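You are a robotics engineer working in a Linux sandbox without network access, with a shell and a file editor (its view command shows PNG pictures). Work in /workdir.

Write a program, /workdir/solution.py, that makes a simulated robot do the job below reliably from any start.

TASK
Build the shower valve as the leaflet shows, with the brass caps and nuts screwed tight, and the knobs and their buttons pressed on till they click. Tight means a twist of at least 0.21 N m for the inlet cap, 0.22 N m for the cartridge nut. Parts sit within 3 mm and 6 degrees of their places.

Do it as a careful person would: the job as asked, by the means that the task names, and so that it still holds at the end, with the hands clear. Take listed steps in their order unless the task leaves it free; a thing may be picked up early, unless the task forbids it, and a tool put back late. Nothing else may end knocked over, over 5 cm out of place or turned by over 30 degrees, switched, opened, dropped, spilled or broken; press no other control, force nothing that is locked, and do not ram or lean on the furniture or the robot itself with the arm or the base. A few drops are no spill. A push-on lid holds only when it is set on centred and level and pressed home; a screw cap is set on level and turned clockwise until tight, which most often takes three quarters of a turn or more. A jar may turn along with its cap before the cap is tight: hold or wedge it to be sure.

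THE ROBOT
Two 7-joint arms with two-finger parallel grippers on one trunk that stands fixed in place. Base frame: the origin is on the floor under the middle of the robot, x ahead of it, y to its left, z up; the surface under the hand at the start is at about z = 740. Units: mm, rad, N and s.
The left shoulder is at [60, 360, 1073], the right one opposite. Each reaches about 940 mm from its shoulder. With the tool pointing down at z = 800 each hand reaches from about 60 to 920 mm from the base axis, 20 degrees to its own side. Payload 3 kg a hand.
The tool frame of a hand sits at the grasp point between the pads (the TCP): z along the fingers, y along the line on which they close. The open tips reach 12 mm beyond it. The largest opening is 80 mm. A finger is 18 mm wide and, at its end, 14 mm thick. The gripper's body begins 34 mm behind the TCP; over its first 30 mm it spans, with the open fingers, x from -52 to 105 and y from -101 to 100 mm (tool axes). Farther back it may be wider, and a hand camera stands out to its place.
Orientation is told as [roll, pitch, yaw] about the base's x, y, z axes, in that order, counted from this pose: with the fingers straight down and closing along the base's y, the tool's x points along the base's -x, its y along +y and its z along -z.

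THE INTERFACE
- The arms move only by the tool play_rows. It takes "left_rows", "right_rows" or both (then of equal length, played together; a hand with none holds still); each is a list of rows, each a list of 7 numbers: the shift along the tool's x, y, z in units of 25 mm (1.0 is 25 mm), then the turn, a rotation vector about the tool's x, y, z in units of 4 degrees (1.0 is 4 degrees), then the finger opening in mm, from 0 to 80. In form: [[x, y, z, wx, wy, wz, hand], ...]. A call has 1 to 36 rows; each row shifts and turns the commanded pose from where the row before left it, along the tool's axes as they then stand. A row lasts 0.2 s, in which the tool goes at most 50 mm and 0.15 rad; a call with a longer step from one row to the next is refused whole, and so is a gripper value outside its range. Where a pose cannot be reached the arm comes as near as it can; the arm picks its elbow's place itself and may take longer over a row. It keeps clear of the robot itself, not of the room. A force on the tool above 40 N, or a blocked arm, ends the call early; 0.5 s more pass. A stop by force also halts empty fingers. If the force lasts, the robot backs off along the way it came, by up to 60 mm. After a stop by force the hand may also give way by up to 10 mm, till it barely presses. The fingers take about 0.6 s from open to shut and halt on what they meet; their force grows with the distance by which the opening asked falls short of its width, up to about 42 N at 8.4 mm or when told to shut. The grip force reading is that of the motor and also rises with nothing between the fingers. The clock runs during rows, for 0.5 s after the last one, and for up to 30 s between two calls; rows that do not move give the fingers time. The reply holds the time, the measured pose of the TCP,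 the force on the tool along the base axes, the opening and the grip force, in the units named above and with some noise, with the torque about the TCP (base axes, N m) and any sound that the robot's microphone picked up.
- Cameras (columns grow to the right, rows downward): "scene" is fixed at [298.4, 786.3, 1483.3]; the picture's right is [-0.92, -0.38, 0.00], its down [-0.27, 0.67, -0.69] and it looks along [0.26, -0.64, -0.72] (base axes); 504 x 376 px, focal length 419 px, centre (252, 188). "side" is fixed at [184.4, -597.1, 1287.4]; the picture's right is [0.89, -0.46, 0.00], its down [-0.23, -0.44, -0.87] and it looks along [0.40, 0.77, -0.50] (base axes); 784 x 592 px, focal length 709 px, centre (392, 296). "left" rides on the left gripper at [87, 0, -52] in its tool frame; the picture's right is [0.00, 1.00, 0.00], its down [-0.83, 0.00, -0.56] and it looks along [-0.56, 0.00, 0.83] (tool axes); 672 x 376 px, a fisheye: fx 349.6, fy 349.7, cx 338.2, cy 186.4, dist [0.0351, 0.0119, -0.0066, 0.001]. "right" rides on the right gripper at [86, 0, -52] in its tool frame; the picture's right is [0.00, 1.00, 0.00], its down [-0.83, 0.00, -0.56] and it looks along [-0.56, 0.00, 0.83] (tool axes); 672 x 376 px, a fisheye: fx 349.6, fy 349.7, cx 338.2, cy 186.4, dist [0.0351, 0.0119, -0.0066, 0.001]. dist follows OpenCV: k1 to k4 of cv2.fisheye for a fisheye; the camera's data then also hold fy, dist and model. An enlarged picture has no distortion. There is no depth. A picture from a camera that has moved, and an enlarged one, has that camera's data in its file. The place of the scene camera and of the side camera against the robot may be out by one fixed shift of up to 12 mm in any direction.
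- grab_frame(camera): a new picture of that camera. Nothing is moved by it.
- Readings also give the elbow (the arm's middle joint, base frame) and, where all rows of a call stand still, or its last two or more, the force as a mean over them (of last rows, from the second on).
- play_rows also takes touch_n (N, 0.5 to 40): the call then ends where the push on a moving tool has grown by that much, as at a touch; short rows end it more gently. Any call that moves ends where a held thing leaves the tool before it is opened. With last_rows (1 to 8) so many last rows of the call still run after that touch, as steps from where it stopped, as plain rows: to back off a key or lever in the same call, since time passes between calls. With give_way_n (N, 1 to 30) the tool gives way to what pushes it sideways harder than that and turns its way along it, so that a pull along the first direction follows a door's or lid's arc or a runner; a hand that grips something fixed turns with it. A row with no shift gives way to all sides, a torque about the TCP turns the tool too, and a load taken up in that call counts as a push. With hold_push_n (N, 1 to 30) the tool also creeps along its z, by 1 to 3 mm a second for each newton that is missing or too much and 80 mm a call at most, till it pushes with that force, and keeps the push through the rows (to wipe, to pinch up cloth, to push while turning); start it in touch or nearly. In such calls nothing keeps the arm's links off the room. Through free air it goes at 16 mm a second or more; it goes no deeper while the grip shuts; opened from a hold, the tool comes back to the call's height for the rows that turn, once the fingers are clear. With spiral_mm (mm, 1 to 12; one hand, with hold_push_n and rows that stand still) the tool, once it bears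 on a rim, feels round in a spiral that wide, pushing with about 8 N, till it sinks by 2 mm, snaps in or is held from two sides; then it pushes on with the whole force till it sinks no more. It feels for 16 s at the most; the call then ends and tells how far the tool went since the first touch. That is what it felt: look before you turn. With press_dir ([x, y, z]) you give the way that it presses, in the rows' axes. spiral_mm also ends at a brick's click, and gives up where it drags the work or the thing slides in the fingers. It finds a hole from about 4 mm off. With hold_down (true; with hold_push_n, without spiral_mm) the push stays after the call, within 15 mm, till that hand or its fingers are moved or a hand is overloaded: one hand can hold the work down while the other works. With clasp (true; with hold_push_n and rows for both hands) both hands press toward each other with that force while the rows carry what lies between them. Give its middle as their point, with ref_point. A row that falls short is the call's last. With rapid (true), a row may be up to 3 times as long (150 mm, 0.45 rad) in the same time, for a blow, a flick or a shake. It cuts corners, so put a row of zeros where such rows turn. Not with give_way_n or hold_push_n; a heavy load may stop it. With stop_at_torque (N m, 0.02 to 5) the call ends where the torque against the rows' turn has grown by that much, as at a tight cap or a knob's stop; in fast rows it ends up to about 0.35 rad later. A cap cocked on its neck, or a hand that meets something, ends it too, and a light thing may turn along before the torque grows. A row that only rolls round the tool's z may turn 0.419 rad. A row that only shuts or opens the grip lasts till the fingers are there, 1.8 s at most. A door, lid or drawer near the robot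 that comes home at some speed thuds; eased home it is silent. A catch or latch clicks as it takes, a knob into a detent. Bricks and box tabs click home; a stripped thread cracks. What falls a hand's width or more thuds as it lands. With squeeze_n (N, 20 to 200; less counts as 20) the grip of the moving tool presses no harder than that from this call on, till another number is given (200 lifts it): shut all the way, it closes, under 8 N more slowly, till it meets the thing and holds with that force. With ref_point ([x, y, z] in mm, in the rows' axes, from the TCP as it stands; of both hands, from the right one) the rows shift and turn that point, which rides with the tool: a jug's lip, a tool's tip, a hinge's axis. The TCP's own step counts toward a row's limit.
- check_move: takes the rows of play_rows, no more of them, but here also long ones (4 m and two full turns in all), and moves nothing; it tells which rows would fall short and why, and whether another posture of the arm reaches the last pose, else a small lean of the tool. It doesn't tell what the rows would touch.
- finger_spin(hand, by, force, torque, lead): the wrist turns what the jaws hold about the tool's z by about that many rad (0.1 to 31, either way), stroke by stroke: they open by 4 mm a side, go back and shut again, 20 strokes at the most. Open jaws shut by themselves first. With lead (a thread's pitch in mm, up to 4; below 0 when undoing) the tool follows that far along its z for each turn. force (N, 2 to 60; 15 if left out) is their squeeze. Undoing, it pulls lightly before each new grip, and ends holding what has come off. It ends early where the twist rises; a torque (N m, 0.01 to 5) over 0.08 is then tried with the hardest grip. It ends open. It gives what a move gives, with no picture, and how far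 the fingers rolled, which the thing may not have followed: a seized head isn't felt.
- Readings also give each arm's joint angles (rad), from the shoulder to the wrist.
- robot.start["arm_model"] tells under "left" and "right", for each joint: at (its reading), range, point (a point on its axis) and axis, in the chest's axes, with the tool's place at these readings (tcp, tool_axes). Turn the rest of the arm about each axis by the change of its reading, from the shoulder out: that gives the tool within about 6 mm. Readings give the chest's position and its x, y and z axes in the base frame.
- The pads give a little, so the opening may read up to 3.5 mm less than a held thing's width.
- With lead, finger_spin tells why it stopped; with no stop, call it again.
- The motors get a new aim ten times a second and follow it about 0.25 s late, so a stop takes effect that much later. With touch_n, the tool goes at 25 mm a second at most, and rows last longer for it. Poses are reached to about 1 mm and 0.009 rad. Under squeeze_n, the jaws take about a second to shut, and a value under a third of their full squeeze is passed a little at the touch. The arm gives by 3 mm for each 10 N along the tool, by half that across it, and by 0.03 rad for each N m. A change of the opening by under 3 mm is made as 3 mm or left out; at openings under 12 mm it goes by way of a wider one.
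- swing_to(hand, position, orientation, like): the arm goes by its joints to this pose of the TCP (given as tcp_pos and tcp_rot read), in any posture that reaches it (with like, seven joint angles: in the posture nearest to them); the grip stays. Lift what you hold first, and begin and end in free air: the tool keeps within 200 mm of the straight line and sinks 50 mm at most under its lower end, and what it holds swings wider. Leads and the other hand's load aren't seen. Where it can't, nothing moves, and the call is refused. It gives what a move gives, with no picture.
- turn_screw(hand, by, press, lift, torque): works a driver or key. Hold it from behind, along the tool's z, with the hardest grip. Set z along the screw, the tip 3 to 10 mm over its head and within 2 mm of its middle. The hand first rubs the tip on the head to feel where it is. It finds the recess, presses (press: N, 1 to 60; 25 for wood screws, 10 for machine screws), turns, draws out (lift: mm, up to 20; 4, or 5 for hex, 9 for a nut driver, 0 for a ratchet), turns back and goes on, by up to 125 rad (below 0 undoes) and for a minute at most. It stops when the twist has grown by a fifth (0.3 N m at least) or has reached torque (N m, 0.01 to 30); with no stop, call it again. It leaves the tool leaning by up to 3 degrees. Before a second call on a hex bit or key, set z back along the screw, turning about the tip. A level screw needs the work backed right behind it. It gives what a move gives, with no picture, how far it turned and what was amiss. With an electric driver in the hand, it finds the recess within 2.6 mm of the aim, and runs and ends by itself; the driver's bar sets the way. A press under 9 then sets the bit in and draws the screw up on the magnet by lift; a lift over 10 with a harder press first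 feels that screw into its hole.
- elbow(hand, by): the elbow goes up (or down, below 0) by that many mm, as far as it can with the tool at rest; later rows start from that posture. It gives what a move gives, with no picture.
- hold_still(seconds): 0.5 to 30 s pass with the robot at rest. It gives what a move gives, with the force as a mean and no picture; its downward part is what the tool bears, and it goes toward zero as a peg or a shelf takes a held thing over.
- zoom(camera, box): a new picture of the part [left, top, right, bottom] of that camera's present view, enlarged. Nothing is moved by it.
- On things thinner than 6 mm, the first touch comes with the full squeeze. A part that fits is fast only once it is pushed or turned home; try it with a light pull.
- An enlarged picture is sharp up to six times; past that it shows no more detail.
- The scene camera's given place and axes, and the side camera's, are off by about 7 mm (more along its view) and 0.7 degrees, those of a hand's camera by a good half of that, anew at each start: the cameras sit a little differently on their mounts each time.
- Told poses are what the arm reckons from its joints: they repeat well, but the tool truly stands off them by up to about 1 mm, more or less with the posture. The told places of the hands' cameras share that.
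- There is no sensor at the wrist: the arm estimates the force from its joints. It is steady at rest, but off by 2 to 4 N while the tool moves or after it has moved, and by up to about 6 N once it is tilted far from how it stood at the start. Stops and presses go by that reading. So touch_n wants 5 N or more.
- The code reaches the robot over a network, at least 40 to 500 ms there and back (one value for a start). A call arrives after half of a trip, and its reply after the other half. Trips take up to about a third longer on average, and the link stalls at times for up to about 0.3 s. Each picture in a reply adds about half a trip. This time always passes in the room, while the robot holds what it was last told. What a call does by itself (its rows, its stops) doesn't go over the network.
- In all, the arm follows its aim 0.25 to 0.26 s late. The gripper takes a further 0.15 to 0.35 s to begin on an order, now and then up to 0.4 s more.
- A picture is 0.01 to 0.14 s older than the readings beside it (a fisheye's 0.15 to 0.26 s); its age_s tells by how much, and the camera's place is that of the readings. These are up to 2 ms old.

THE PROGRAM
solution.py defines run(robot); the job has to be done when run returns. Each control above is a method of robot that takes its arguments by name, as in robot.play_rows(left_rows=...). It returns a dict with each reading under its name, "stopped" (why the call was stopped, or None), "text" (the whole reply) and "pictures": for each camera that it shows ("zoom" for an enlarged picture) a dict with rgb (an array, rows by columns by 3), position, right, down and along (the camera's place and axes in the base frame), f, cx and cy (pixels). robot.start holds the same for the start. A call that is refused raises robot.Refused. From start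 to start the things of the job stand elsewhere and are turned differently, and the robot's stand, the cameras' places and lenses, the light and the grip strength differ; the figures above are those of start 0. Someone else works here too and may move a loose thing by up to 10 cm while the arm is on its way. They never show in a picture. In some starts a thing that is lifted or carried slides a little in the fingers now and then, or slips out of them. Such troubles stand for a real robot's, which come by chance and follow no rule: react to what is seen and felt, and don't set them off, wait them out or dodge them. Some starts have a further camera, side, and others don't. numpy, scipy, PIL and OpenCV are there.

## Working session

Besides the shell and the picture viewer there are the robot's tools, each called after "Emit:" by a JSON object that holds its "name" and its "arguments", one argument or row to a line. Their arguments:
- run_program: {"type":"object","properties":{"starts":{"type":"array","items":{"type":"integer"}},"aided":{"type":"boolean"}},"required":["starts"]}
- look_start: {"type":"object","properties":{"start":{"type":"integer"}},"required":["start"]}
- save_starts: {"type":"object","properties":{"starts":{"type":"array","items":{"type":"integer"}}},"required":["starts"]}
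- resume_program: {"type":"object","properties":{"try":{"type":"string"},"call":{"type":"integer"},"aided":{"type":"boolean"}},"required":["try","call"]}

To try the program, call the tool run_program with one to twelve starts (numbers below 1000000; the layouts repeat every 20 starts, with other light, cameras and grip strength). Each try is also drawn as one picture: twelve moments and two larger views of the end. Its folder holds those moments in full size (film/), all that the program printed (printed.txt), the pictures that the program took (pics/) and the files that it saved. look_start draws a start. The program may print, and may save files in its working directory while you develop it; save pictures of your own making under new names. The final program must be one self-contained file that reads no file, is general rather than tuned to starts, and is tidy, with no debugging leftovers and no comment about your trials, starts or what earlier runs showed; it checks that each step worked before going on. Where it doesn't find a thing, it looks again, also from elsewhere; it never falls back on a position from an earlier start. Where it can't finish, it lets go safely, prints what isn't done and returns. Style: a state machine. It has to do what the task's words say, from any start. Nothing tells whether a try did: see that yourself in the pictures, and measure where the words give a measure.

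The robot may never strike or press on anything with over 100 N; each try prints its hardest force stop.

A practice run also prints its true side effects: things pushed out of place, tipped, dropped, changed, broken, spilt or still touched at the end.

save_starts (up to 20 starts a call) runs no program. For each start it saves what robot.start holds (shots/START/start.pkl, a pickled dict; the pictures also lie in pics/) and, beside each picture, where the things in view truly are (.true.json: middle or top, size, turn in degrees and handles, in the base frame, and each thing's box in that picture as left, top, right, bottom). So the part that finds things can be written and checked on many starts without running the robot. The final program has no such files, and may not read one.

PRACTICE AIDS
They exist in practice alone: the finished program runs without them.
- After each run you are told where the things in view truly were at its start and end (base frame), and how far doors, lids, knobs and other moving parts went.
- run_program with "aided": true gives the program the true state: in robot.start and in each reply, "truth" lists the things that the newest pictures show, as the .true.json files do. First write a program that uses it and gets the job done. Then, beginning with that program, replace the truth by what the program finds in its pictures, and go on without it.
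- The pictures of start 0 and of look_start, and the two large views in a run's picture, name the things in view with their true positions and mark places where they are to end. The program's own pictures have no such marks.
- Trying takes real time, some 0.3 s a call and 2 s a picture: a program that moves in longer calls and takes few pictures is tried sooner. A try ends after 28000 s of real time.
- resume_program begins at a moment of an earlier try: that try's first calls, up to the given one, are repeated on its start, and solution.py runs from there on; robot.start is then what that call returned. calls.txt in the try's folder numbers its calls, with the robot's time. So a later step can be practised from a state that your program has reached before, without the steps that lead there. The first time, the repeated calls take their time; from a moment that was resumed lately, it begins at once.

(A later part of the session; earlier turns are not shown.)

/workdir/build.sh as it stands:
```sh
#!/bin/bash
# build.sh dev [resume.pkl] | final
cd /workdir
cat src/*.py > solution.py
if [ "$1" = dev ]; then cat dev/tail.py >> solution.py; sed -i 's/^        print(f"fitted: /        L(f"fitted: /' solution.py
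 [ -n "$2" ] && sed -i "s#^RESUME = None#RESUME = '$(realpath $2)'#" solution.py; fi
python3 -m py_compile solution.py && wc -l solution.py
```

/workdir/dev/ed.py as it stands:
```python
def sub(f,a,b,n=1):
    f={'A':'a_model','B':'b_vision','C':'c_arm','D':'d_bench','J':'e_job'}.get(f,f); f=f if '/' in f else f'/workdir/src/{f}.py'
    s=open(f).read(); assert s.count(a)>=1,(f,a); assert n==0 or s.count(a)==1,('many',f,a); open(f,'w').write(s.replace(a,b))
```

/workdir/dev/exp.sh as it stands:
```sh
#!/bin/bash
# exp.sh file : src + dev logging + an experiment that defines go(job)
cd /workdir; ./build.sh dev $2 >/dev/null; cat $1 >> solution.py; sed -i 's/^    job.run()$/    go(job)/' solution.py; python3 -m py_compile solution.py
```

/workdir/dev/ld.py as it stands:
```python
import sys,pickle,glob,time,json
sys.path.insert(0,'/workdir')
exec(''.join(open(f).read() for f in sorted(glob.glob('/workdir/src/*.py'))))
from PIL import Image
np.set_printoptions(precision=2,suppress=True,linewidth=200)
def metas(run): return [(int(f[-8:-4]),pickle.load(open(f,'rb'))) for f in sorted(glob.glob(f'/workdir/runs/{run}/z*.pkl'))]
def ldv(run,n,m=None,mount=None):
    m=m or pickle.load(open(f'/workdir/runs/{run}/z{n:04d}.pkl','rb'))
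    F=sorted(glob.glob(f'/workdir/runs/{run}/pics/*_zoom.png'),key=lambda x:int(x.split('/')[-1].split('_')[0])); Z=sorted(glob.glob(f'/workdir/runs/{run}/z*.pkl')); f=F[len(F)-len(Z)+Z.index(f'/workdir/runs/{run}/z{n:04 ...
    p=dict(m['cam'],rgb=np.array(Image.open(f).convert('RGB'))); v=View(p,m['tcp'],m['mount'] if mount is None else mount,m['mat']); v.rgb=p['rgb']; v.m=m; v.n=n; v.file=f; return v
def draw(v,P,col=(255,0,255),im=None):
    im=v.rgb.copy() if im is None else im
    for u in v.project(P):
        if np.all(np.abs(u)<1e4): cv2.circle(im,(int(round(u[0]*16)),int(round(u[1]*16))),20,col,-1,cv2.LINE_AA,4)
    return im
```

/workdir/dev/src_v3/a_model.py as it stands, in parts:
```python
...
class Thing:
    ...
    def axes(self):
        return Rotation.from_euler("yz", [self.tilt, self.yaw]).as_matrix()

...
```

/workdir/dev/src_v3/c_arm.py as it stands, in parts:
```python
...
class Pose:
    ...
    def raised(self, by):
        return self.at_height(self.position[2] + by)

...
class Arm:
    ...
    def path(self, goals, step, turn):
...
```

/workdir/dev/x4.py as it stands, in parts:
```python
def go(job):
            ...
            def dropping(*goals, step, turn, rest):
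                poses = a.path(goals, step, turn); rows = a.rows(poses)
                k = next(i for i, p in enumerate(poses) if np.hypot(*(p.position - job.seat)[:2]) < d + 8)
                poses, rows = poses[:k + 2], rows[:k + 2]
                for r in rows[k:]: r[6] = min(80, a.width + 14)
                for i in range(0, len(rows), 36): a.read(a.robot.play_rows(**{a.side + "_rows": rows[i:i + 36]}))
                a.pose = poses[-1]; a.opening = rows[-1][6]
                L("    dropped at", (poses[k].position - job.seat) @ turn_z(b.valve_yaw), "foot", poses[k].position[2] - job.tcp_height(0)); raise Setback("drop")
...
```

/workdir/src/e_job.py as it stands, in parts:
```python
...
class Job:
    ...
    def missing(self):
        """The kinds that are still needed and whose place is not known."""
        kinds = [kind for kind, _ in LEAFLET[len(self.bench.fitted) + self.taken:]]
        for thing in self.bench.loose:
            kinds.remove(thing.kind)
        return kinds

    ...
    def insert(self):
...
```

Emit:
{"name": "run_program", "arguments": {
  "starts": [42,43],
  "aided": true
}}

```text
start 42: the program crashed; ended at 186 s after 139 calls; force stops 0; side effects: none; picture: runs/039_start42/film.png
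truly, at the start (base frame, mm): check valve middle [463.0, -67.0, 750.0], turned 128.0 degrees; gauze strainer middle [585.0, 338.0, 747.0], turned -5.0 degrees; check valve middle [414.0, -89.0, 750.0], turned 93.0 degrees; gauze strainer middle [465.0, -172.0, 747.0], turned 116.0 degrees; thermostat cartridge middle [442.0, -380.0, 772.0], turned 144.0 degrees; chrome sleeve middle [487.0, 147.0, 760.0], turned 0.0 degrees; flow cartridge middle [708.0, -93.0, 772.0], turned -31.0 degrees; chrome sleeve middle [663.0, -202.0, 760.0], turned -119.0 degrees; trim plate middle [715.0, 200.0, 754.0], turned -90.0 degrees; stop ring middle [677.0, -376.0, 745.0], turned 50.0 degrees; inlet cap middle [419.0, 102.0, 753.0], turned -153.0 degrees; inlet cap middle [520.0, -318.0, 753.0], turned -80.0 degrees; cartridge nut middle [566.0, 243.0, 748.0], turned 141.0 degrees; black knob middle [735.0, 21.0, 753.0], turned -2.0 degrees; red knob button middle [542.0, -241.0, 748.0], turned 75.0 degrees; cartridge nut middle [461.0, -232.0, 748.0], turned 145.0 degrees
truly, at the end (base frame, mm): check valve middle [463.0, -67.0, 750.0], turned 128.0 degrees; gauze strainer middle [585.0, 338.0, 747.0], turned -5.0 degrees; check valve middle [414.0, -89.0, 750.0], turned 93.0 degrees; gauze strainer middle [465.0, -172.0, 747.0], turned 116.0 degrees; thermostat cartridge middle [442.0, -380.0, 772.0], turned 144.0 degrees; chrome sleeve middle [487.0, 147.0, 760.0], turned 0.0 degrees; flow cartridge middle [708.0, -93.0, 772.0], turned -31.0 degrees; chrome sleeve middle [663.0, -202.0, 760.0], turned -119.0 degrees; trim plate middle [715.0, 200.0, 754.0], turned -90.0 degrees; stop ring middle [677.0, -376.0, 745.0], turned 50.0 degrees; inlet cap middle [419.0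, 102.0, 753.0], turned -153.0 degrees; inlet cap middle [520.0, -318.0, 753.0], turned -80.0 degrees; cartridge nut middle [566.0, 243.0, 748.0], turned 141.0 degrees; black knob middle [735.0, 21.0, 753.0], turned -2.0 degrees; red knob button middle [542.0, -241.0, 748.0], turned 75.0 degrees; cartridge nut middle [461.0, -232.0, 748.0], turned 145.0 degrees
Traceback (most recent call last):
  File "solution.py", line 1587, in run
    go(job)
    ~~^^^^^
  File "solution.py", line 1615, in go
    a.rise(); _P.state = "shoot"; job.thing.foot = job.seat
    ~~~~~~^^
  File "solution.py", line 693, in rise
    self.move(self.pose.at_height(max(TRAVEL, self.pose.position[2])), step=25)
    ~~~~~~~~~^^^^^^^^^^^^^^^^^^^^^^^^^^^^^^^^^^^^^^^^^^^^^^^^^^^^^^^^^^^^^^^^^^
  File "solution.py", line 665, in move
    stop = self.play(self.path(goals, step, turn) + [goals[-1]] * rest)
  File "solution.py", line 644, in play
    reply = self.robot.play_rows(**{f"{self.side}_rows": self.rows(part)}, **options)
  File "solution.py", line 1524, in g
    r = f(**k); _P.clock = r.get("clock", _P.clock); _P.last = r
Refused: row 1 steps farther than a row can; nothing moved

start 43: the program crashed; ended at 230 s after 142 calls; force stops 0; side effects: none; picture: runs/039_start43/film.png
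truly, at the start (base frame, mm): check valve middle [426.0, 249.0, 750.0], turned 173.0 degrees; gauze strainer middle [384.0, 238.0, 747.0], turned -23.0 degrees; check valve middle [382.0, -337.0, 750.0], turned 23.0 degrees; gauze strainer middle [345.0, -45.0, 747.0], turned -176.0 degrees; thermostat cartridge middle [391.0, -71.0, 772.0], turned -39.0 degrees; chrome sleeve middle [539.0, 411.0, 760.0], turned -147.0 degrees; flow cartridge middle [377.0, 310.0, 772.0], turned 37.0 degrees; chrome sleeve middle [469.0, -404.0, 760.0], turned 7.0 degrees; trim plate middle [665.0, 200.0, 754.0], turned -90.0 degrees; stop ring middle [447.0, -49.0, 745.0], turned -159.0 degrees; inlet cap middle [390.0, 83.0, 753.0], turned 6.0 degrees; inlet cap middle [485.0, -279.0, 753.0], turned -30.0 degrees; cartridge nut middle [446.0, 362.0, 748.0], turned -128.0 degrees; black knob middle [424.0, 176.0, 753.0], turned 169.0 degrees; red knob button middle [411.0, -137.0, 748.0], turned 22.0 degrees; cartridge nut middle [606.0, -187.0, 748.0], turned 132.0 degrees
truly, at the end (base frame, mm): check valve middle [506.0, 196.0, 750.0], turned 102.0 degrees; gauze strainer middle [384.0, 238.0, 747.0], turned -23.0 degrees; check valve middle [382.0, -337.0, 750.0], turned 23.0 degrees; gauze strainer middle [345.0, -45.0, 747.0], turned -176.0 degrees; thermostat cartridge middle [391.0, -71.0, 772.0], turned -39.0 degrees; chrome sleeve middle [539.0, 411.0, 760.0], turned -147.0 degrees; flow cartridge middle [377.0, 310.0, 772.0], turned 37.0 degrees; chrome sleeve middle [469.0, -404.0, 760.0], turned 7.0 degrees; trim plate middle [665.0, 200.0, 754.0], turned -90.0 degrees; stop ring middle [408.0, -102.0, 745.0], turned -163.0 degrees; inlet cap middle [390.0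, 83.0, 753.0], turned 6.0 degrees; inlet cap middle [485.0, -279.0, 753.0], turned -30.0 degrees; cartridge nut middle [446.0, 362.0, 748.0], turned -128.0 degrees; black knob middle [424.0, 176.0, 753.0], turned 169.0 degrees; red knob button middle [411.0, -137.0, 748.0], turned 22.0 degrees; cartridge nut middle [606.0, -187.0, 748.0], turned 132.0 degrees
Traceback (most recent call last):
  File "solution.py", line 1587, in run
    go(job)
    ~~^^^^^
  File "solution.py", line 1615, in go
    a.rise(); _P.state = "shoot"; job.thing.foot = job.seat
    ~~~~~~^^
  File "solution.py", line 693, in rise
    self.move(self.pose.at_height(max(TRAVEL, self.pose.position[2])), step=25)
    ~~~~~~~~~^^^^^^^^^^^^^^^^^^^^^^^^^^^^^^^^^^^^^^^^^^^^^^^^^^^^^^^^^^^^^^^^^^
  File "solution.py", line 665, in move
    stop = self.play(self.path(goals, step, turn) + [goals[-1]] * rest)
  File "solution.py", line 644, in play
    reply = self.robot.play_rows(**{f"{self.side}_rows": self.rows(part)}, **options)
  File "solution.py", line 1524, in g
    r = f(**k); _P.clock = r.get("clock", _P.clock); _P.last = r
Refused: row 1 steps farther than a row can; nothing moved
```

```bash
cd /workdir && sed -i 's/a.pose = poses\[-1\]; a.opening/a.pose = poses[-1]; a.axes = a.pose.axes; a.opening/' dev/x4.py && dev/exp.sh dev/x4.py
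```

```text
(no output)
```

Emit:
{"name": "run_program", "arguments": {
  "starts": [42,43],
  "aided": true
}}

```text
start 42: the program ran to its end; ended at 525 s after 321 calls; force stops 0; side effects: hk inlet cap0 on the floor; hk core nut0 is still touched; picture: runs/040_start42/film.png
truly, at the start (base frame, mm): check valve middle [463.0, -67.0, 750.0], turned 128.0 degrees; gauze strainer middle [585.0, 338.0, 747.0], turned -5.0 degrees; check valve middle [414.0, -89.0, 750.0], turned 93.0 degrees; gauze strainer middle [465.0, -172.0, 747.0], turned 116.0 degrees; thermostat cartridge middle [442.0, -380.0, 772.0], turned 144.0 degrees; chrome sleeve middle [487.0, 147.0, 760.0], turned 0.0 degrees; flow cartridge middle [708.0, -93.0, 772.0], turned -31.0 degrees; chrome sleeve middle [663.0, -202.0, 760.0], turned -119.0 degrees; trim plate middle [715.0, 200.0, 754.0], turned -90.0 degrees; stop ring middle [677.0, -376.0, 745.0], turned 50.0 degrees; inlet cap middle [419.0, 102.0, 753.0], turned -153.0 degrees; inlet cap middle [520.0, -318.0, 753.0], turned -80.0 degrees; cartridge nut middle [566.0, 243.0, 748.0], turned 141.0 degrees; black knob middle [735.0, 21.0, 753.0], turned -2.0 degrees; red knob button middle [542.0, -241.0, 748.0], turned 75.0 degrees; cartridge nut middle [461.0, -232.0, 748.0], turned 145.0 degrees
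truly, at the end (base frame, mm): 
fitted 0 calls 321 clock 525.1

start 43: the program ran to its end; ended at 626 s after 320 calls; force stops 0; side effects: hk check0 on the floor; hk sieve0 on the floor; hk sieve1 on the floor; picture: runs/040_start43/film.png
truly, at the start (base frame, mm): check valve middle [426.0, 249.0, 750.0], turned 173.0 degrees; gauze strainer middle [384.0, 238.0, 747.0], turned -23.0 degrees; check valve middle [382.0, -337.0, 750.0], turned 23.0 degrees; gauze strainer middle [345.0, -45.0, 747.0], turned -176.0 degrees; thermostat cartridge middle [391.0, -71.0, 772.0], turned -39.0 degrees; chrome sleeve middle [539.0, 411.0, 760.0], turned -147.0 degrees; flow cartridge middle [377.0, 310.0, 772.0], turned 37.0 degrees; chrome sleeve middle [469.0, -404.0, 760.0], turned 7.0 degrees; trim plate middle [665.0, 200.0, 754.0], turned -90.0 degrees; stop ring middle [447.0, -49.0, 745.0], turned -159.0 degrees; inlet cap middle [390.0, 83.0, 753.0], turned 6.0 degrees; inlet cap middle [485.0, -279.0, 753.0], turned -30.0 degrees; cartridge nut middle [446.0, 362.0, 748.0], turned -128.0 degrees; black knob middle [424.0, 176.0, 753.0], turned 169.0 degrees; red knob button middle [411.0, -137.0, 748.0], turned 22.0 degrees; cartridge nut middle [606.0, -187.0, 748.0], turned 132.0 degrees
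truly, at the end (base frame, mm): check valve middle [217.0, -234.0, 8.0], turned -148.0 degrees; gauze strainer middle [-528.0, -28.0, 11.0], turned 89.0 degrees; check valve middle [452.0, 96.0, 750.0], turned 56.0 degrees; gauze strainer middle [312.0, -130.0, 7.0], turned -169.0 degrees; thermostat cartridge middle [472.0, -66.0, 756.0], turned -140.0 degrees; chrome sleeve middle [538.0, 99.0, 800.0], turned -131.0 degrees; flow cartridge middle [509.0, 171.0, 754.0], turned -127.0 degrees; chrome sleeve middle [549.0, -229.0, 760.0], turned 27.0 degrees; trim plate middle [665.0, 200.0, 754.0], turned -90.0 degrees; stop ring middle [465.0, -83.0, 745.0], turned 38.0 degrees; inlet cap middle [447.0, 17.0, 777.0], turned 168.0 degrees; inlet cap middle [661.0, -592.0, 756.0], turned 113.0 degrees; cartridge nut middle [529.0, -5.0, 796.0], turned -162.0 degrees; black knob middle [447.0, 13.0, 753.0], turned -60.0 degrees; red knob button middle [489.0, 20.0, 762.0], turned 37.0 degrees; cartridge nut middle [598.0, 73.0, 749.0], turned -60.0 degrees
fitted 0 calls 320 clock 625.5
```

```bash
cd /workdir && for r in 040_start42 040_start43; do grep "dropped at\|LANDED\|SKIP" runs/$r/log.txt | sed 's/  */ /g; s/\([0-9]\)\.[0-9]*/\1/g' | awk '/dropped/{printf "%s ", $0; next}{print}' | cut -c1-150; echo; done
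```

```text
 dropped at [-18 -6 84 ] foot 75 LANDED thermostat cartridge TEMP 25 at [-105 -27 14 ] tilt 84 foot -5
 dropped at [-17 7 -6 ] foot 75 LANDED blue knob button FLOW 25 not listed
SKIP stop ring the fingers did not find the stop ring
 dropped at [ 12 -60 66 ] foot 75 LANDED chrome sleeve FLOW 70 at [ 70 -87 25 ] tilt 90 foot -9
 dropped at [17 48 38 ] foot 75 LANDED gauze strainer HOT 55 at [17 93 7 ] tilt 180 foot 0
 dropped at [-32 -1 38 ] foot 75 LANDED gauze strainer COLD 35 at [-128 -5 7 ] tilt 0 foot 0
SKIP flow cartridge the flow cartridge is not where it was
 dropped at [-33 -13 53 ] foot 75 LANDED inlet cap COLD 45 at [-114 28 15 ] tilt 90 foot -3
 dropped at [-35 -1 54 ] foot 75 LANDED inlet cap HOT 35 at [-114 -167 15 ] tilt 90 foot -3
SKIP check valve the hand met something on its way to the check valve
 dropped at [-17 4 66 ] foot 75 LANDED chrome sleeve TEMP 25 at [-173 11 25 ] tilt 90 foot -9
SKIP chrome knob the hand met something on its way to the chrome knob
 dropped at [-36 -14 -5 ] foot 75 LANDED red knob button TEMP 35 not listed
 dropped at [-15 12 48 ] foot 75 LANDED cartridge nut TEMP 15 not listed
 dropped at [30 -2 15 ] foot 75 LANDED black knob TEMP 25 not listed
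 dropped at [-32 -2 58 ] foot 75 LANDED check valve COLD 25 not listed
 dropped at [-49 9 49 ] foot 75 LANDED cartridge nut FLOW 55 not listed

 dropped at [ 5 -63 67 ] foot 75 LANDED chrome sleeve FLOW 70 at [ -1 -59 60 ] tilt 0 foot 40
 dropped at [-26 -26 10 ] foot 75 LANDED stop ring TEMP 35 at [-69 -55 5 ] tilt 180 foot 0
 dropped at [-38 -57 38 ] foot 60 LANDED inlet cap COLD 70 at [-140 180 13 ] tilt 0 foot 0
 dropped at [-35 33 16 ] foot 75 LANDED black knob TEMP 55 at [-84 -4 13 ] tilt 180 foot 0
 dropped at [38 -0 49 ] foot 75 LANDED cartridge nut TEMP 35 at [67 37 9 ] tilt 180 foot 0
 dropped at [-17 32 38 ] foot 75 LANDED gauze strainer COLD 45 not listed
 dropped at [-34 50 -6 ] foot 75 LANDED blue knob button FLOW 55 not listed
 dropped at [-15 -12 83 ] foot 75 LANDED thermostat cartridge TEMP 25 at [-41 -19 46 ] tilt 0 foot 14
 dropped at [-0 21 49 ] foot 75 LANDED cartridge nut FLOW 25 at [-0 29 56 ] tilt 29 foot 36
 dropped at [-34 14 16 ] foot 75 LANDED chrome knob FLOW 45 not listed
 dropped at [-22 32 83 ] foot 75 LANDED flow cartridge FLOW 45 not listed
 dropped at [-38 -14 -5 ] foot 75 LANDED red knob button TEMP 45 not listed
 dropped at [-17 -1 57 ] foot 75 LANDED check valve COLD 25 not listed
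SKIP gauze strainer the gauze strainer is not where it was
 dropped at [-70 -4 37 ] foot 55 LANDED check valve HOT 70 at [-78 -2 10 ] tilt 180 foot 0
 dropped at [ 0 44 66 ] foot 75 LANDED chrome sleeve TEMP 45 at [-3 65 60 ] tilt 0 foot 40
 dropped at [-17 -1 54 ] foot 75 LANDED inlet cap HOT 25 at [-83 -81 37 ] tilt 129 foot 12
```

```bash
cd /workdir && python3 - <<'E'
import sys; sys.path.insert(0,'dev')
from ed import sub
sub('D','''@ pose.axes.T).min()) < 16:
                pose = pose.raised(5)''','''@ pose.axes.T).min()) < 9:
                pose = pose.raised(3)''')
sub('J','75 if self.missing() else 20','75 if self.missing() else 11')
E
./build.sh dev
```

```text
1588 solution.py
```

Emit:
{"name": "run_program", "arguments": {
  "starts": [44,45,46,47],
  "aided": true
}}

```text
start 44: the program ran to its end; ended at 1390 s after 834 calls; force stops 1, the hardest at 40 N; side effects: none; picture: runs/041_start44/film.png
truly, at the start (base frame, mm): check valve middle [410.0, 268.0, 750.0], turned -117.0 degrees; gauze strainer middle [265.0, 11.0, 747.0], turned -65.0 degrees; check valve middle [629.0, -129.0, 750.0], turned -160.0 degrees; gauze strainer middle [314.0, -169.0, 747.0], turned 46.0 degrees; thermostat cartridge middle [562.0, 55.0, 772.0], turned 132.0 degrees; chrome sleeve middle [361.0, 351.0, 760.0], turned 109.0 degrees; flow cartridge middle [390.0, 458.0, 772.0], turned -28.0 degrees; chrome sleeve middle [370.0, -338.0, 760.0], turned -136.0 degrees; trim plate middle [565.0, 250.0, 754.0], turned -90.0 degrees; stop ring middle [522.0, -176.0, 745.0], turned 62.0 degrees; inlet cap middle [476.0, 286.0, 753.0], turned 147.0 degrees; inlet cap middle [447.0, -233.0, 753.0], turned 0.0 degrees; cartridge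 nut middle [292.0, -69.0, 748.0], turned 114.0 degrees; black knob middle [285.0, 236.0, 753.0], turned -178.0 degrees; red knob button middle [336.0, 21.0, 748.0], turned -4.0 degrees; cartridge nut middle [533.0, -92.0, 748.0], turned -175.0 degrees
truly, at the end (base frame, mm): check valve middle [431.0, 148.0, 790.0], turned -176.0 degrees; gauze strainer middle [431.0, 148.0, 799.0], turned -66.0 degrees; check valve middle [430.0, -48.0, 790.0], turned 155.0 degrees; gauze strainer middle [430.0, -48.0, 799.0], turned 46.0 degrees; thermostat cartridge middle [430.0, 86.0, 804.0], turned 115.0 degrees; chrome sleeve middle [430.0, 86.0, 800.0], turned 109.0 degrees; flow cartridge middle [430.0, 14.0, 804.0], turned -53.0 degrees; chrome sleeve middle [430.0, 14.0, 800.0], turned -136.0 degrees; trim plate middle [430.0, 51.0, 813.0], turned -90.0 degrees; stop ring middle [431.0, 86.0, 825.0], turned 65.0 degrees; inlet cap middle [430.0, 148.0, 796.0], turned 120.0 degrees; inlet cap middle [430.0, -48.0, 796.0], turned 40.0 degrees; cartridge nut middle [430.0, 14.0, 794.0], turned 152.0 degrees; black knob middle [430.0, 86.0, 834.0], turned -178.0 degrees; red knob button middle [430.0, 86.0, 848.0], turned -95.0 degrees; cartridge nut middle [430.0, 86.0, 794.0], turned -140.0 degrees
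[132] PICK: the fingers did not find the check valve
[169] fitted: check valve on HOT
[176] PICK: the hand met something on its way to the check valve
[195] PICK: the hand met something on its way to the check valve
[228] fitted: check valve on COLD
[251] fitted: gauze strainer on HOT
[270] fitted: gauze strainer on COLD
[363] fitted: inlet cap on HOT
[420] fitted: inlet cap on COLD
[433] CARRY: the thermostat cartridge has slid in the fingers
[468] fitted: thermostat cartridge on TEMP
[483] CARRY: the flow cartridge has slid in the fingers
[516] fitted: flow cartridge on FLOW
[576] fitted: cartridge nut on TEMP
[635] fitted: cartridge nut on FLOW
[657] fitted: chrome sleeve on TEMP
[679] fitted: chrome sleeve on FLOW
[698] fitted: trim plate on MIDDLE
[717] fitted: stop ring on TEMP
[744] fitted: black knob on TEMP
[768] fitted: chrome knob on FLOW
[795] fitted: red knob button on TEMP
[832] fitted: blue knob button on FLOW
fitted 18 calls 834 clock 1389.8

start 45: the program ran to its end; ended at 1621 s after 988 calls; force stops 0; side effects: none; picture: runs/041_start45/film.png
truly, at the start (base frame, mm): check valve middle [435.0, 124.0, 750.0], turned 13.0 degrees; gauze strainer middle [357.0, 367.0, 747.0], turned 126.0 degrees; check valve middle [374.0, 145.0, 750.0], turned -82.0 degrees; gauze strainer middle [437.0, 204.0, 747.0], turned 171.0 degrees; thermostat cartridge middle [505.0, -307.0, 772.0], turned 120.0 degrees; chrome sleeve middle [603.0, 594.0, 760.0], turned -134.0 degrees; flow cartridge middle [410.0, 410.0, 772.0], turned -122.0 degrees; chrome sleeve middle [502.0, -53.0, 760.0], turned 86.0 degrees; trim plate middle [665.0, 350.0, 754.0], turned -90.0 degrees; stop ring middle [681.0, 182.0, 745.0], turned -44.0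 degrees; inlet cap middle [411.0, 304.0, 753.0], turned -171.0 degrees; inlet cap middle [491.0, -189.0, 753.0], turned 142.0 degrees; cartridge nut middle [607.0, 171.0, 748.0], turned 177.0 degrees; black knob middle [497.0, 559.0, 753.0], turned 166.0 degrees; red knob button middle [586.0, -135.0, 748.0], turned -132.0 degrees; cartridge nut middle [666.0, 18.0, 748.0], turned 72.0 degrees
truly, at the end (base frame, mm): check valve middle [530.0, 248.0, 790.0], turned -62.0 degrees; gauze strainer middle [531.0, 52.0, 799.0], turned 124.0 degrees; check valve middle [531.0, 52.0, 790.0], turned -82.0 degrees; gauze strainer middle [531.0, 249.0, 799.0], turned 95.0 degrees; thermostat cartridge middle [530.0, 186.0, 804.0], turned 124.0 degrees; chrome sleeve middle [531.0, 114.0, 800.0], turned -135.0 degrees; flow cartridge middle [530.0, 114.0, 804.0], turned 171.0 degrees; chrome sleeve middle [530.0, 185.0, 800.0], turned 11.0 degrees; trim plate middle [531.0, 150.0, 813.0], turned -90.0 degrees; stop ring middle [530.0, 186.0, 825.0], turned -44.0 degrees; inlet cap middle [530.0, 248.0, 796.0], turned -154.0 degrees; inlet cap middle [530.0, 52.0, 796.0], turned -128.0 degrees; cartridge nut middle [530.0, 114.0, 794.0], turned 84.0 degrees; black knob middle [530.0, 186.0, 834.0], turned 166.0 degrees; red knob button middle [530.0, 186.0, 848.0], turned -132.0 degrees; cartridge nut middle [530.0, 186.0, 794.0], turned 76.0 degrees
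[144] fitted: check valve on HOT
[167] fitted: check valve on COLD
[186] fitted: gauze strainer on HOT
[219] fitted: gauze strainer on COLD
[302] fitted: inlet cap on HOT
[412] fitted: inlet cap on COLD
[441] fitted: thermostat cartridge on TEMP
[455] CARRY: the flow cartridge has slid in the fingers
[466] PICK: the flow cartridge is not where it was
[662] fitted: flow cartridge on FLOW
[719] fitted: cartridge nut on TEMP
[790] fitted: cartridge nut on FLOW
[799] PICK: the fingers did not find the chrome sleeve
[829] fitted: chrome sleeve on TEMP
[848] fitted: chrome sleeve on FLOW
[867] fitted: trim plate on MIDDLE
[887] fitted: stop ring on TEMP
[912] fitted: black knob on TEMP
[936] fitted: chrome knob on FLOW
[960] fitted: red knob button on TEMP
[986] fitted: blue knob button on FLOW
fitted 18 calls 988 clock 1621.2

start 46: the program ran to its end; ended at 660 s after 381 calls; force stops 0; side effects: none; picture: runs/041_start46/film.png
truly, at the start (base frame, mm): check valve middle [548.0, 422.0, 750.0], turned -150.0 degrees; gauze strainer middle [395.0, 75.0, 747.0], turned 59.0 degrees; check valve middle [334.0, -203.0, 750.0], turned -100.0 degrees; gauze strainer middle [561.0, -122.0, 747.0], turned 74.0 degrees; thermostat cartridge middle [392.0, -431.0, 772.0], turned -130.0 degrees; chrome sleeve middle [498.0, 488.0, 760.0], turned -138.0 degrees; flow cartridge middle [405.0, 330.0, 772.0], turned 13.0 degrees; chrome sleeve middle [362.0, -66.0, 760.0], turned 46.0 degrees; trim plate middle [615.0, 250.0, 754.0], turned -90.0 degrees; stop ring middle [414.0, -254.0, 745.0], turned -107.0 degrees; inlet cap middle [466.0, 337.0, 753.0], turned -1.0 degrees; inlet cap middle [575.0, -235.0, 753.0], turned 175.0 degrees; cartridge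 nut middle [383.0, 185.0, 748.0], turned -141.0 degrees; black knob middle [399.0, 10.0, 753.0], turned -7.0 degrees; red knob button middle [384.0, -174.0, 748.0], turned -149.0 degrees; cartridge nut middle [480.0, -205.0, 748.0], turned 49.0 degrees
truly, at the end (base frame, mm): check valve middle [470.0, 261.0, 750.0], turned -142.0 degrees; gauze strainer middle [395.0, 75.0, 747.0], turned 59.0 degrees; check valve middle [334.0, -203.0, 750.0], turned -100.0 degrees; gauze strainer middle [561.0, -122.0, 747.0], turned 74.0 degrees; thermostat cartridge middle [392.0, -431.0, 772.0], turned -130.0 degrees; chrome sleeve middle [498.0, 488.0, 760.0], turned -138.0 degrees; flow cartridge middle [405.0, 330.0, 772.0], turned 13.0 degrees; chrome sleeve middle [362.0, -66.0, 760.0], turned 46.0 degrees; trim plate middle [615.0, 250.0, 754.0], turned -90.0 degrees; stop ring middle [414.0, -254.0, 745.0], turned -107.0 degrees; inlet cap middle [466.0, 337.0, 753.0], turned -1.0 degrees; inlet cap middle [575.0, -235.0, 753.0], turned 175.0 degrees; cartridge nut middle [383.0, 185.0, 748.0], turned -141.0 degrees; black knob middle [399.0, 10.0, 753.0], turned -7.0 degrees; red knob button middle [384.0, -174.0, 748.0], turned -149.0 degrees; cartridge nut middle [480.0, -205.0, 748.0], turned 49.0 degrees
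[135] CARRY: the check valve has slid in the fingers
[152] CARRY: the check valve has slid in the fingers
[169] CARRY: the check valve has slid in the fingers
[186] CARRY: the check valve has slid in the fingers
[203] CARRY: the check valve has slid in the fingers
[220] CARRY: the check valve has slid in the fingers
[237] CARRY: the check valve has slid in the fingers
[254] CARRY: the check valve has slid in the fingers
[271] CARRY: the check valve has slid in the fingers
[288] CARRY: the check valve has slid in the fingers
[305] CARRY: the check valve has slid in the fingers
[322] CARRY: the check valve has slid in the fingers
[339] CARRY: the check valve has slid in the fingers
[356] CARRY: the check valve has slid in the fingers
[373] CARRY: the check valve has slid in the fingers
fitted 0 calls 381 clock 659.9

start 47: the program ran to its end; ended at 1203 s after 692 calls; force stops 0; side effects: none; picture: runs/041_start47/film.png
truly, at the start (base frame, mm): check valve middle [546.0, 257.0, 750.0], turned -95.0 degrees; gauze strainer middle [692.0, 367.0, 747.0], turned 129.0 degrees; check valve middle [443.0, -92.0, 750.0], turned -126.0 degrees; gauze strainer middle [624.0, 8.0, 747.0], turned 142.0 degrees; thermostat cartridge middle [681.0, 124.0, 772.0], turned 71.0 degrees; chrome sleeve middle [375.0, 397.0, 760.0], turned -161.0 degrees; flow cartridge middle [365.0, 192.0, 772.0], turned 28.0 degrees; chrome sleeve middle [580.0, -102.0, 760.0], turned 158.0 degrees; trim plate middle [615.0, 300.0, 754.0], turned -90.0 degrees; stop ring middle [380.0, 114.0, 745.0], turned 15.0 degrees; inlet cap middle [450.0, 362.0, 753.0], turned -97.0 degrees; inlet cap middle [338.0, -297.0, 753.0], turned 86.0 degrees; cartridge nut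 middle [492.0, 449.0, 748.0], turned 82.0 degrees; black knob middle [393.0, 295.0, 753.0], turned -9.0 degrees; red knob button middle [365.0, -174.0, 748.0], turned 38.0 degrees; cartridge nut middle [335.0, 48.0, 748.0], turned 177.0 degrees
truly, at the end (base frame, mm): check valve middle [480.0, 198.0, 790.0], turned -20.0 degrees; gauze strainer middle [480.0, 1.0, 799.0], turned 69.0 degrees; check valve middle [480.0, 1.0, 790.0], turned -126.0 degrees; gauze strainer middle [481.0, 198.0, 799.0], turned 141.0 degrees; thermostat cartridge middle [480.0, 136.0, 804.0], turned -8.0 degrees; chrome sleeve middle [481.0, 64.0, 800.0], turned -161.0 degrees; flow cartridge middle [480.0, 65.0, 804.0], turned -3.0 degrees; chrome sleeve middle [481.0, 136.0, 800.0], turned 160.0 degrees; trim plate middle [481.0, 99.0, 813.0], turned -90.0 degrees; stop ring middle [480.0, 137.0, 825.0], turned -63.0 degrees; inlet cap middle [480.0, 198.0, 796.0], turned -50.0 degrees; inlet cap middle [480.0, 2.0, 796.0], turned 132.0 degrees; cartridge nut middle [480.0, 64.0, 794.0], turned 87.0 degrees; black knob middle [480.0, 136.0, 834.0], turned -9.0 degrees; red knob button middle [480.0, 136.0, 848.0], turned 38.0 degrees; cartridge nut middle [480.0, 136.0, 794.0], turned -145.0 degrees
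[143] fitted: check valve on HOT
[162] fitted: check valve on COLD
[181] fitted: gauze strainer on HOT
[200] fitted: gauze strainer on COLD
[258] fitted: inlet cap on HOT
[316] fitted: inlet cap on COLD
[342] fitted: thermostat cartridge on TEMP
[370] fitted: flow cartridge on FLOW
[454] fitted: cartridge nut on TEMP
[511] fitted: cartridge nut on FLOW
[530] fitted: chrome sleeve on TEMP
[549] fitted: chrome sleeve on FLOW
[568] fitted: trim plate on MIDDLE
[587] fitted: stop ring on TEMP
[611] fitted: black knob on TEMP
[637] fitted: chrome knob on FLOW
[663] fitted: red knob button on TEMP
[690] fitted: blue knob button on FLOW
fitted 18 calls 692 clock 1202.6
```

```bash
cd /workdir; grep "held" runs/041_start46/log.txt | sed 's/array(//g; s/  */ /g' | head -8 | cut -c1-150; for r in 038_start8 038_start40 038_start41 041_start44 041_start45 041_start47; do echo $r; grep "    held" runs/$r/log.txt | awk '{for(i=1;i<=NF;i++) if($i=="truth-exp"){printf "%s:%s ", substr($2,1,4), substr($(i-1),1,5)}} END{print ""}'; done
```

```text
 held check valve 0.1357142857142869 truth-exp ([0.13, 0.17, 0.5 ]), 0, -150.0, [740.0, 761.0])
 held check valve 5.7214285714285715 truth-exp ([ 0.43, 0.17, -0.5 ]), 0, -150.0, [802.0, 823.0])
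 held check valve 0.09285714285714447 truth-exp ([-0.18, 0.13, 0.5 ]), 0, -143.0, [740.0, 761.0])
 held check valve 6.092857142857146 truth-exp ([ 0.23, 0.02, -0.1 ]), 0, -150.0, [802.0, 823.0])
 held check valve 0.29285714285714415 truth-exp ([-0.22, 0.25, 0.5 ]), 0, -143.0, [740.0, 761.0])
 held check valve 5.835714285714277 truth-exp ([ 0.6 , -0.09, 0.6 ]), 0, -150.0, [802.0, 823.0])
 held check valve 0.23571428571428713 truth-exp ([0.73, 0.24, 0.5 ]), 0, -143.0, [740.0, 761.0])
 held check valve 5.8357142857142845 truth-exp ([ 0.24, 0.09, -0.2 ]), 0, -150.0, [802.0, 823.0])
038_start8
chec:0.035 chec:-0.00 chec:0.235 chec:0.292 gauz:0.035 gauz:-1.52 gauz:0.092 gauz:0.092 gauz:0.092 gauz:0.092 inle:0.378 inle:0.292 inle:0.292 inle:0.235 inle:0.178 ther:0.078 ther:0.092 flow:0.050 flow:-0.02 cart:0.492 cart:0.492 cart:0.092 cart:0.092 chro:0.092 chro:0.092 chro:0.092 chro:0.092 chro:0.092 trim:0.292 trim:0.178 stop:-0.00 stop:-0.02 blac:0.235 blac:0.178 chro:0.150 chro:0.092 red:0.350 red:0.292 blue:0.092 blue:0.150 
038_start40
chec:0.178 chec:0.235 chec:0.235 chec:0.235 gauz:0.235 gauz:0.292 gauz:0.378 gauz:0.292 inle:0.092 inle:0.092 inle:0.292 inle:0.235 ther:-0.02 ther:-0.02 flow:0.050 flow:0.035 cart:-0.00 cart:-0.04 cart:0.292 cart:0.235 chro:0.178 chro:0.178 chro:0.121 chro:0.150 trim:-0.07 trim:-0.17 stop:0.178 stop:0.178 blac:0.035 blac:0.035 chro:0.150 chro:0.150 red:-0.02 red:-0.02 blue:0.378 blue:0.378 
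038_start41
chec:0.021 chec:0.135 chec:0.178 chec:0.178 gauz:-0.02 gauz:-0.02 gauz:0.035 gauz:0.035 inle:0.378 inle:0.378 inle:-0.04 inle:-0.06 ther:0.135 ther:0.092 flow:0.078 flow:0.035 cart:-0.06 cart:-0.06 cart:0.192 cart:0.178 chro:0.292 chro:0.292 chro:0.035 chro:0.035 trim:-0.02 trim:0.035 stop:-0.00 stop:-0.02 blac:0.235 blac:0.235 chro:0.178 chro:0.178 red:0.235 red:-0.07 blue:-0.04 blue:-0.04 
041_start44
chec:0.435 chec:0.378 chec:0.378 chec:0.378 gauz:0.178 gauz:0.178 gauz:0.292 gauz:0.292 inle:0.435 inle:0.435 inle:0.335 inle:0.335 ther:0.178 ther:-5.27 ther:0.035 ther:0.035 flow:-3.77 flow:0.292 flow:0.292 flow:0.292 cart:0.235 cart:0.178 cart:0.350 cart:0.292 chro:0.235 chro:0.178 chro:0.035 chro:0.035 trim:0.035 trim:0.150 stop:0.092 stop:0.092 blac:0.150 blac:0.092 chro:0.092 chro:0.092 red:0.092 red:0.092 blue:0.235 blue:0.235 
041_start45
chec:0.092 chec:0.078 chec:0.435 chec:0.435 gauz:0.121 gauz:0.064 gauz:0.378 gauz:0.435 inle:0.092 inle:0.092 inle:0.178 inle:0.178 ther:0.492 ther:0.478 flow:-4.30 flow:0.092 flow:0.092 flow:0.150 cart:0.035 cart:-0.02 cart:0.178 cart:0.178 chro:0.350 chro:0.292 chro:0.150 chro:0.092 trim:0.092 trim:0.235 stop:0.092 stop:0.092 blac:0.092 blac:0.092 chro:0.292 chro:0.292 red:0.235 red:0.178 blue:0.292 blue:0.292 
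041_start47
chec:0.492 chec:0.535 chec:0.492 chec:0.435 gauz:0.492 gauz:0.578 gauz:-0.07 gauz:-0.06 inle:0.035 inle:0.035 inle:0.178 inle:0.178 ther:0.035 ther:0.035 flow:-0.06 flow:-0.04 cart:0.178 cart:0.150 cart:0.178 cart:0.121 chro:0.235 chro:0.235 chro:0.678 chro:0.678 trim:0.150 trim:-0.07 stop:0.292 stop:0.292 blac:0.435 blac:0.435 chro:0.235 chro:0.235 red:0.592 red:0.578 blue:1.135 blue:1.135 
```

```bash
cd /workdir && cat > dev/h1.py <<'E'
from ld import *
run=sys.argv[1]; ns=[int(x) for x in sys.argv[2:]]
ims=[]
for n in ns:
    v=ldv(run,n); ims.append(cv2.resize(v.rgb,(420,420)))
Image.fromarray(np.hstack(ims)).save('/workdir/dev/o.png')
E
grep -n "zoom\|held" runs/041_start46/log.txt | sed -n '/held/{x;p;x;p;d};h' | head -6 | cut -c1-150
```

```text
105:  133 zoom [256, 211, 421, 376] tcp=[547.9 422.  763.2] cmd-meas=[-0.05 -0.17  0.  ]
106:    held check valve 0.1357142857142869 truth-exp (array([0.13, 0.17, 0.5 ]), 0, -150.0, [740.0, 761.0])
109:  135 zoom [256, 211, 421, 376] tcp=[479.6 148.  825.2] cmd-meas=[ 0.13 -0.15  0.  ]
110:    held check valve 5.7214285714285715 truth-exp (array([ 0.43,  0.17, -0.5 ]), 0, -150.0, [802.0, 823.0])
132:  150 zoom [255, 211, 421, 376] tcp=[470.2 259.9 763.2] cmd-meas=[-0.01 -0.05  0.  ]
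133:    held check valve 0.09285714285714447 truth-exp (array([-0.18,  0.13,  0.5 ]), 0, -143.0, [740.0, 761.0])
```

```bash
cd /workdir && grep "zoom\|held" runs/041_start44/log.txt | sed -n '/held .*cartridge -\?[0-9]/{x;p;x;p;d};h' | grep -A1 zoom | grep -B1 "thermo\|flow" | cut -c1-100;  grep "zoom\|held" runs/041_start45/log.txt | grep -B1 "held flow" | cut -c1-100 | head -4; grep "zoom\|held" runs/041_start47/log.txt | grep -B1 "held blue" | cut -c1-100; cd dev; python3 h1.py 041_start46 133 135
```

```text
  431 zoom [232, 164, 444, 376] tcp=[561.4  55.3 779.6] cmd-meas=[ 0.81 -0.23  1.3 ]
    held thermostat cartridge 0.17857142857142994 truth-exp (array([-0.31, -0.07, 10.  ]), 0, 132.0,
  433 zoom [232, 164, 444, 376] tcp=[428.7  86.1 840.8] cmd-meas=[1.47 0.03 0.8 ]
    held thermostat cartridge -5.278571428571425 truth-exp (array([0.39, 0.13, 9.8 ]), 0, 132.0, [80
  451 zoom [233, 165, 444, 376] tcp=[302.5  92.1 780.8] cmd-meas=[-0.54 -0.11  0.1 ]
    held thermostat cartridge 0.035714285714287294 truth-exp (array([-0.49,  0.04, 10.  ]), 1, 129.0
  453 zoom [233, 165, 444, 376] tcp=[429.9  85.8 842.9] cmd-meas=[ 0.55  0.18 -0.1 ]
    held thermostat cartridge 0.03571428571428729 truth-exp (array([0.1, 0.3, 9.9]), 0, 132.0, [802.
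  481 zoom [233, 165, 444, 376] tcp=[389.8 458.4 780.4] cmd-meas=[-0.19  0.1   0.5 ]
    held flow cartridge -3.778571428571429 truth-exp (array([ 0.2 , -0.53, 10.  ]), 0, -28.0, [740.0
  483 zoom [233, 165, 444, 376] tcp=[430.8  13.4 842. ] cmd-meas=[-0.82  0.5   0.4 ]
    held flow cartridge 0.2928571428571441 truth-exp (array([ 0.2 , -0.53, 10.4 ]), 0, -28.0, [801.0
  501 zoom [233, 166, 443, 376] tcp=[303.6  91.  780.9] cmd-meas=[-0.39  0.15  0.  ]
    held flow cartridge 0.29285714285714437 truth-exp (array([-0.42, -0.26, 10.  ]), 0, -32.0, [740.
  503 zoom [233, 166, 443, 376] tcp=[430.7  14.1 843.2] cmd-meas=[-0.13 -0.41 -0.3 ]
    held flow cartridge 0.2928571428571442 truth-exp (array([-0.7 ,  0.63, 10.7 ]), 0, -59.0, [802.0
  453 zoom [233, 166, 443, 376] tcp=[410.4 410.4 780.7] cmd-meas=[ 0.02 -0.24  0.2 ]
    held flow cartridge -4.3071428571428525 truth-exp (array([-0.36, -0.12, 10.  ]), 0, -122.0, [740
  455 zoom [233, 166, 443, 376] tcp=[529.6 114.6 842.1] cmd-meas=[ 0.42 -0.16  0.6 ]
    held flow cartridge 0.09285714285714435 truth-exp (array([ 0.44, -0.32, 10.6 ]), 0, -122.0, [802
  673 zoom [242, 184, 434, 376] tcp=[377.5 566.9 759.6] cmd-meas=[-0.2  -0.33  0.1 ]
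    held blue knob button 1.1357142857142875 truth-exp None
  675 zoom [242, 184, 434, 376] tcp=[479.4  63.9 872.3] cmd-meas=[0.25 0.45 0.3 ]
    held blue knob button 1.1357142857142863 truth-exp None
```

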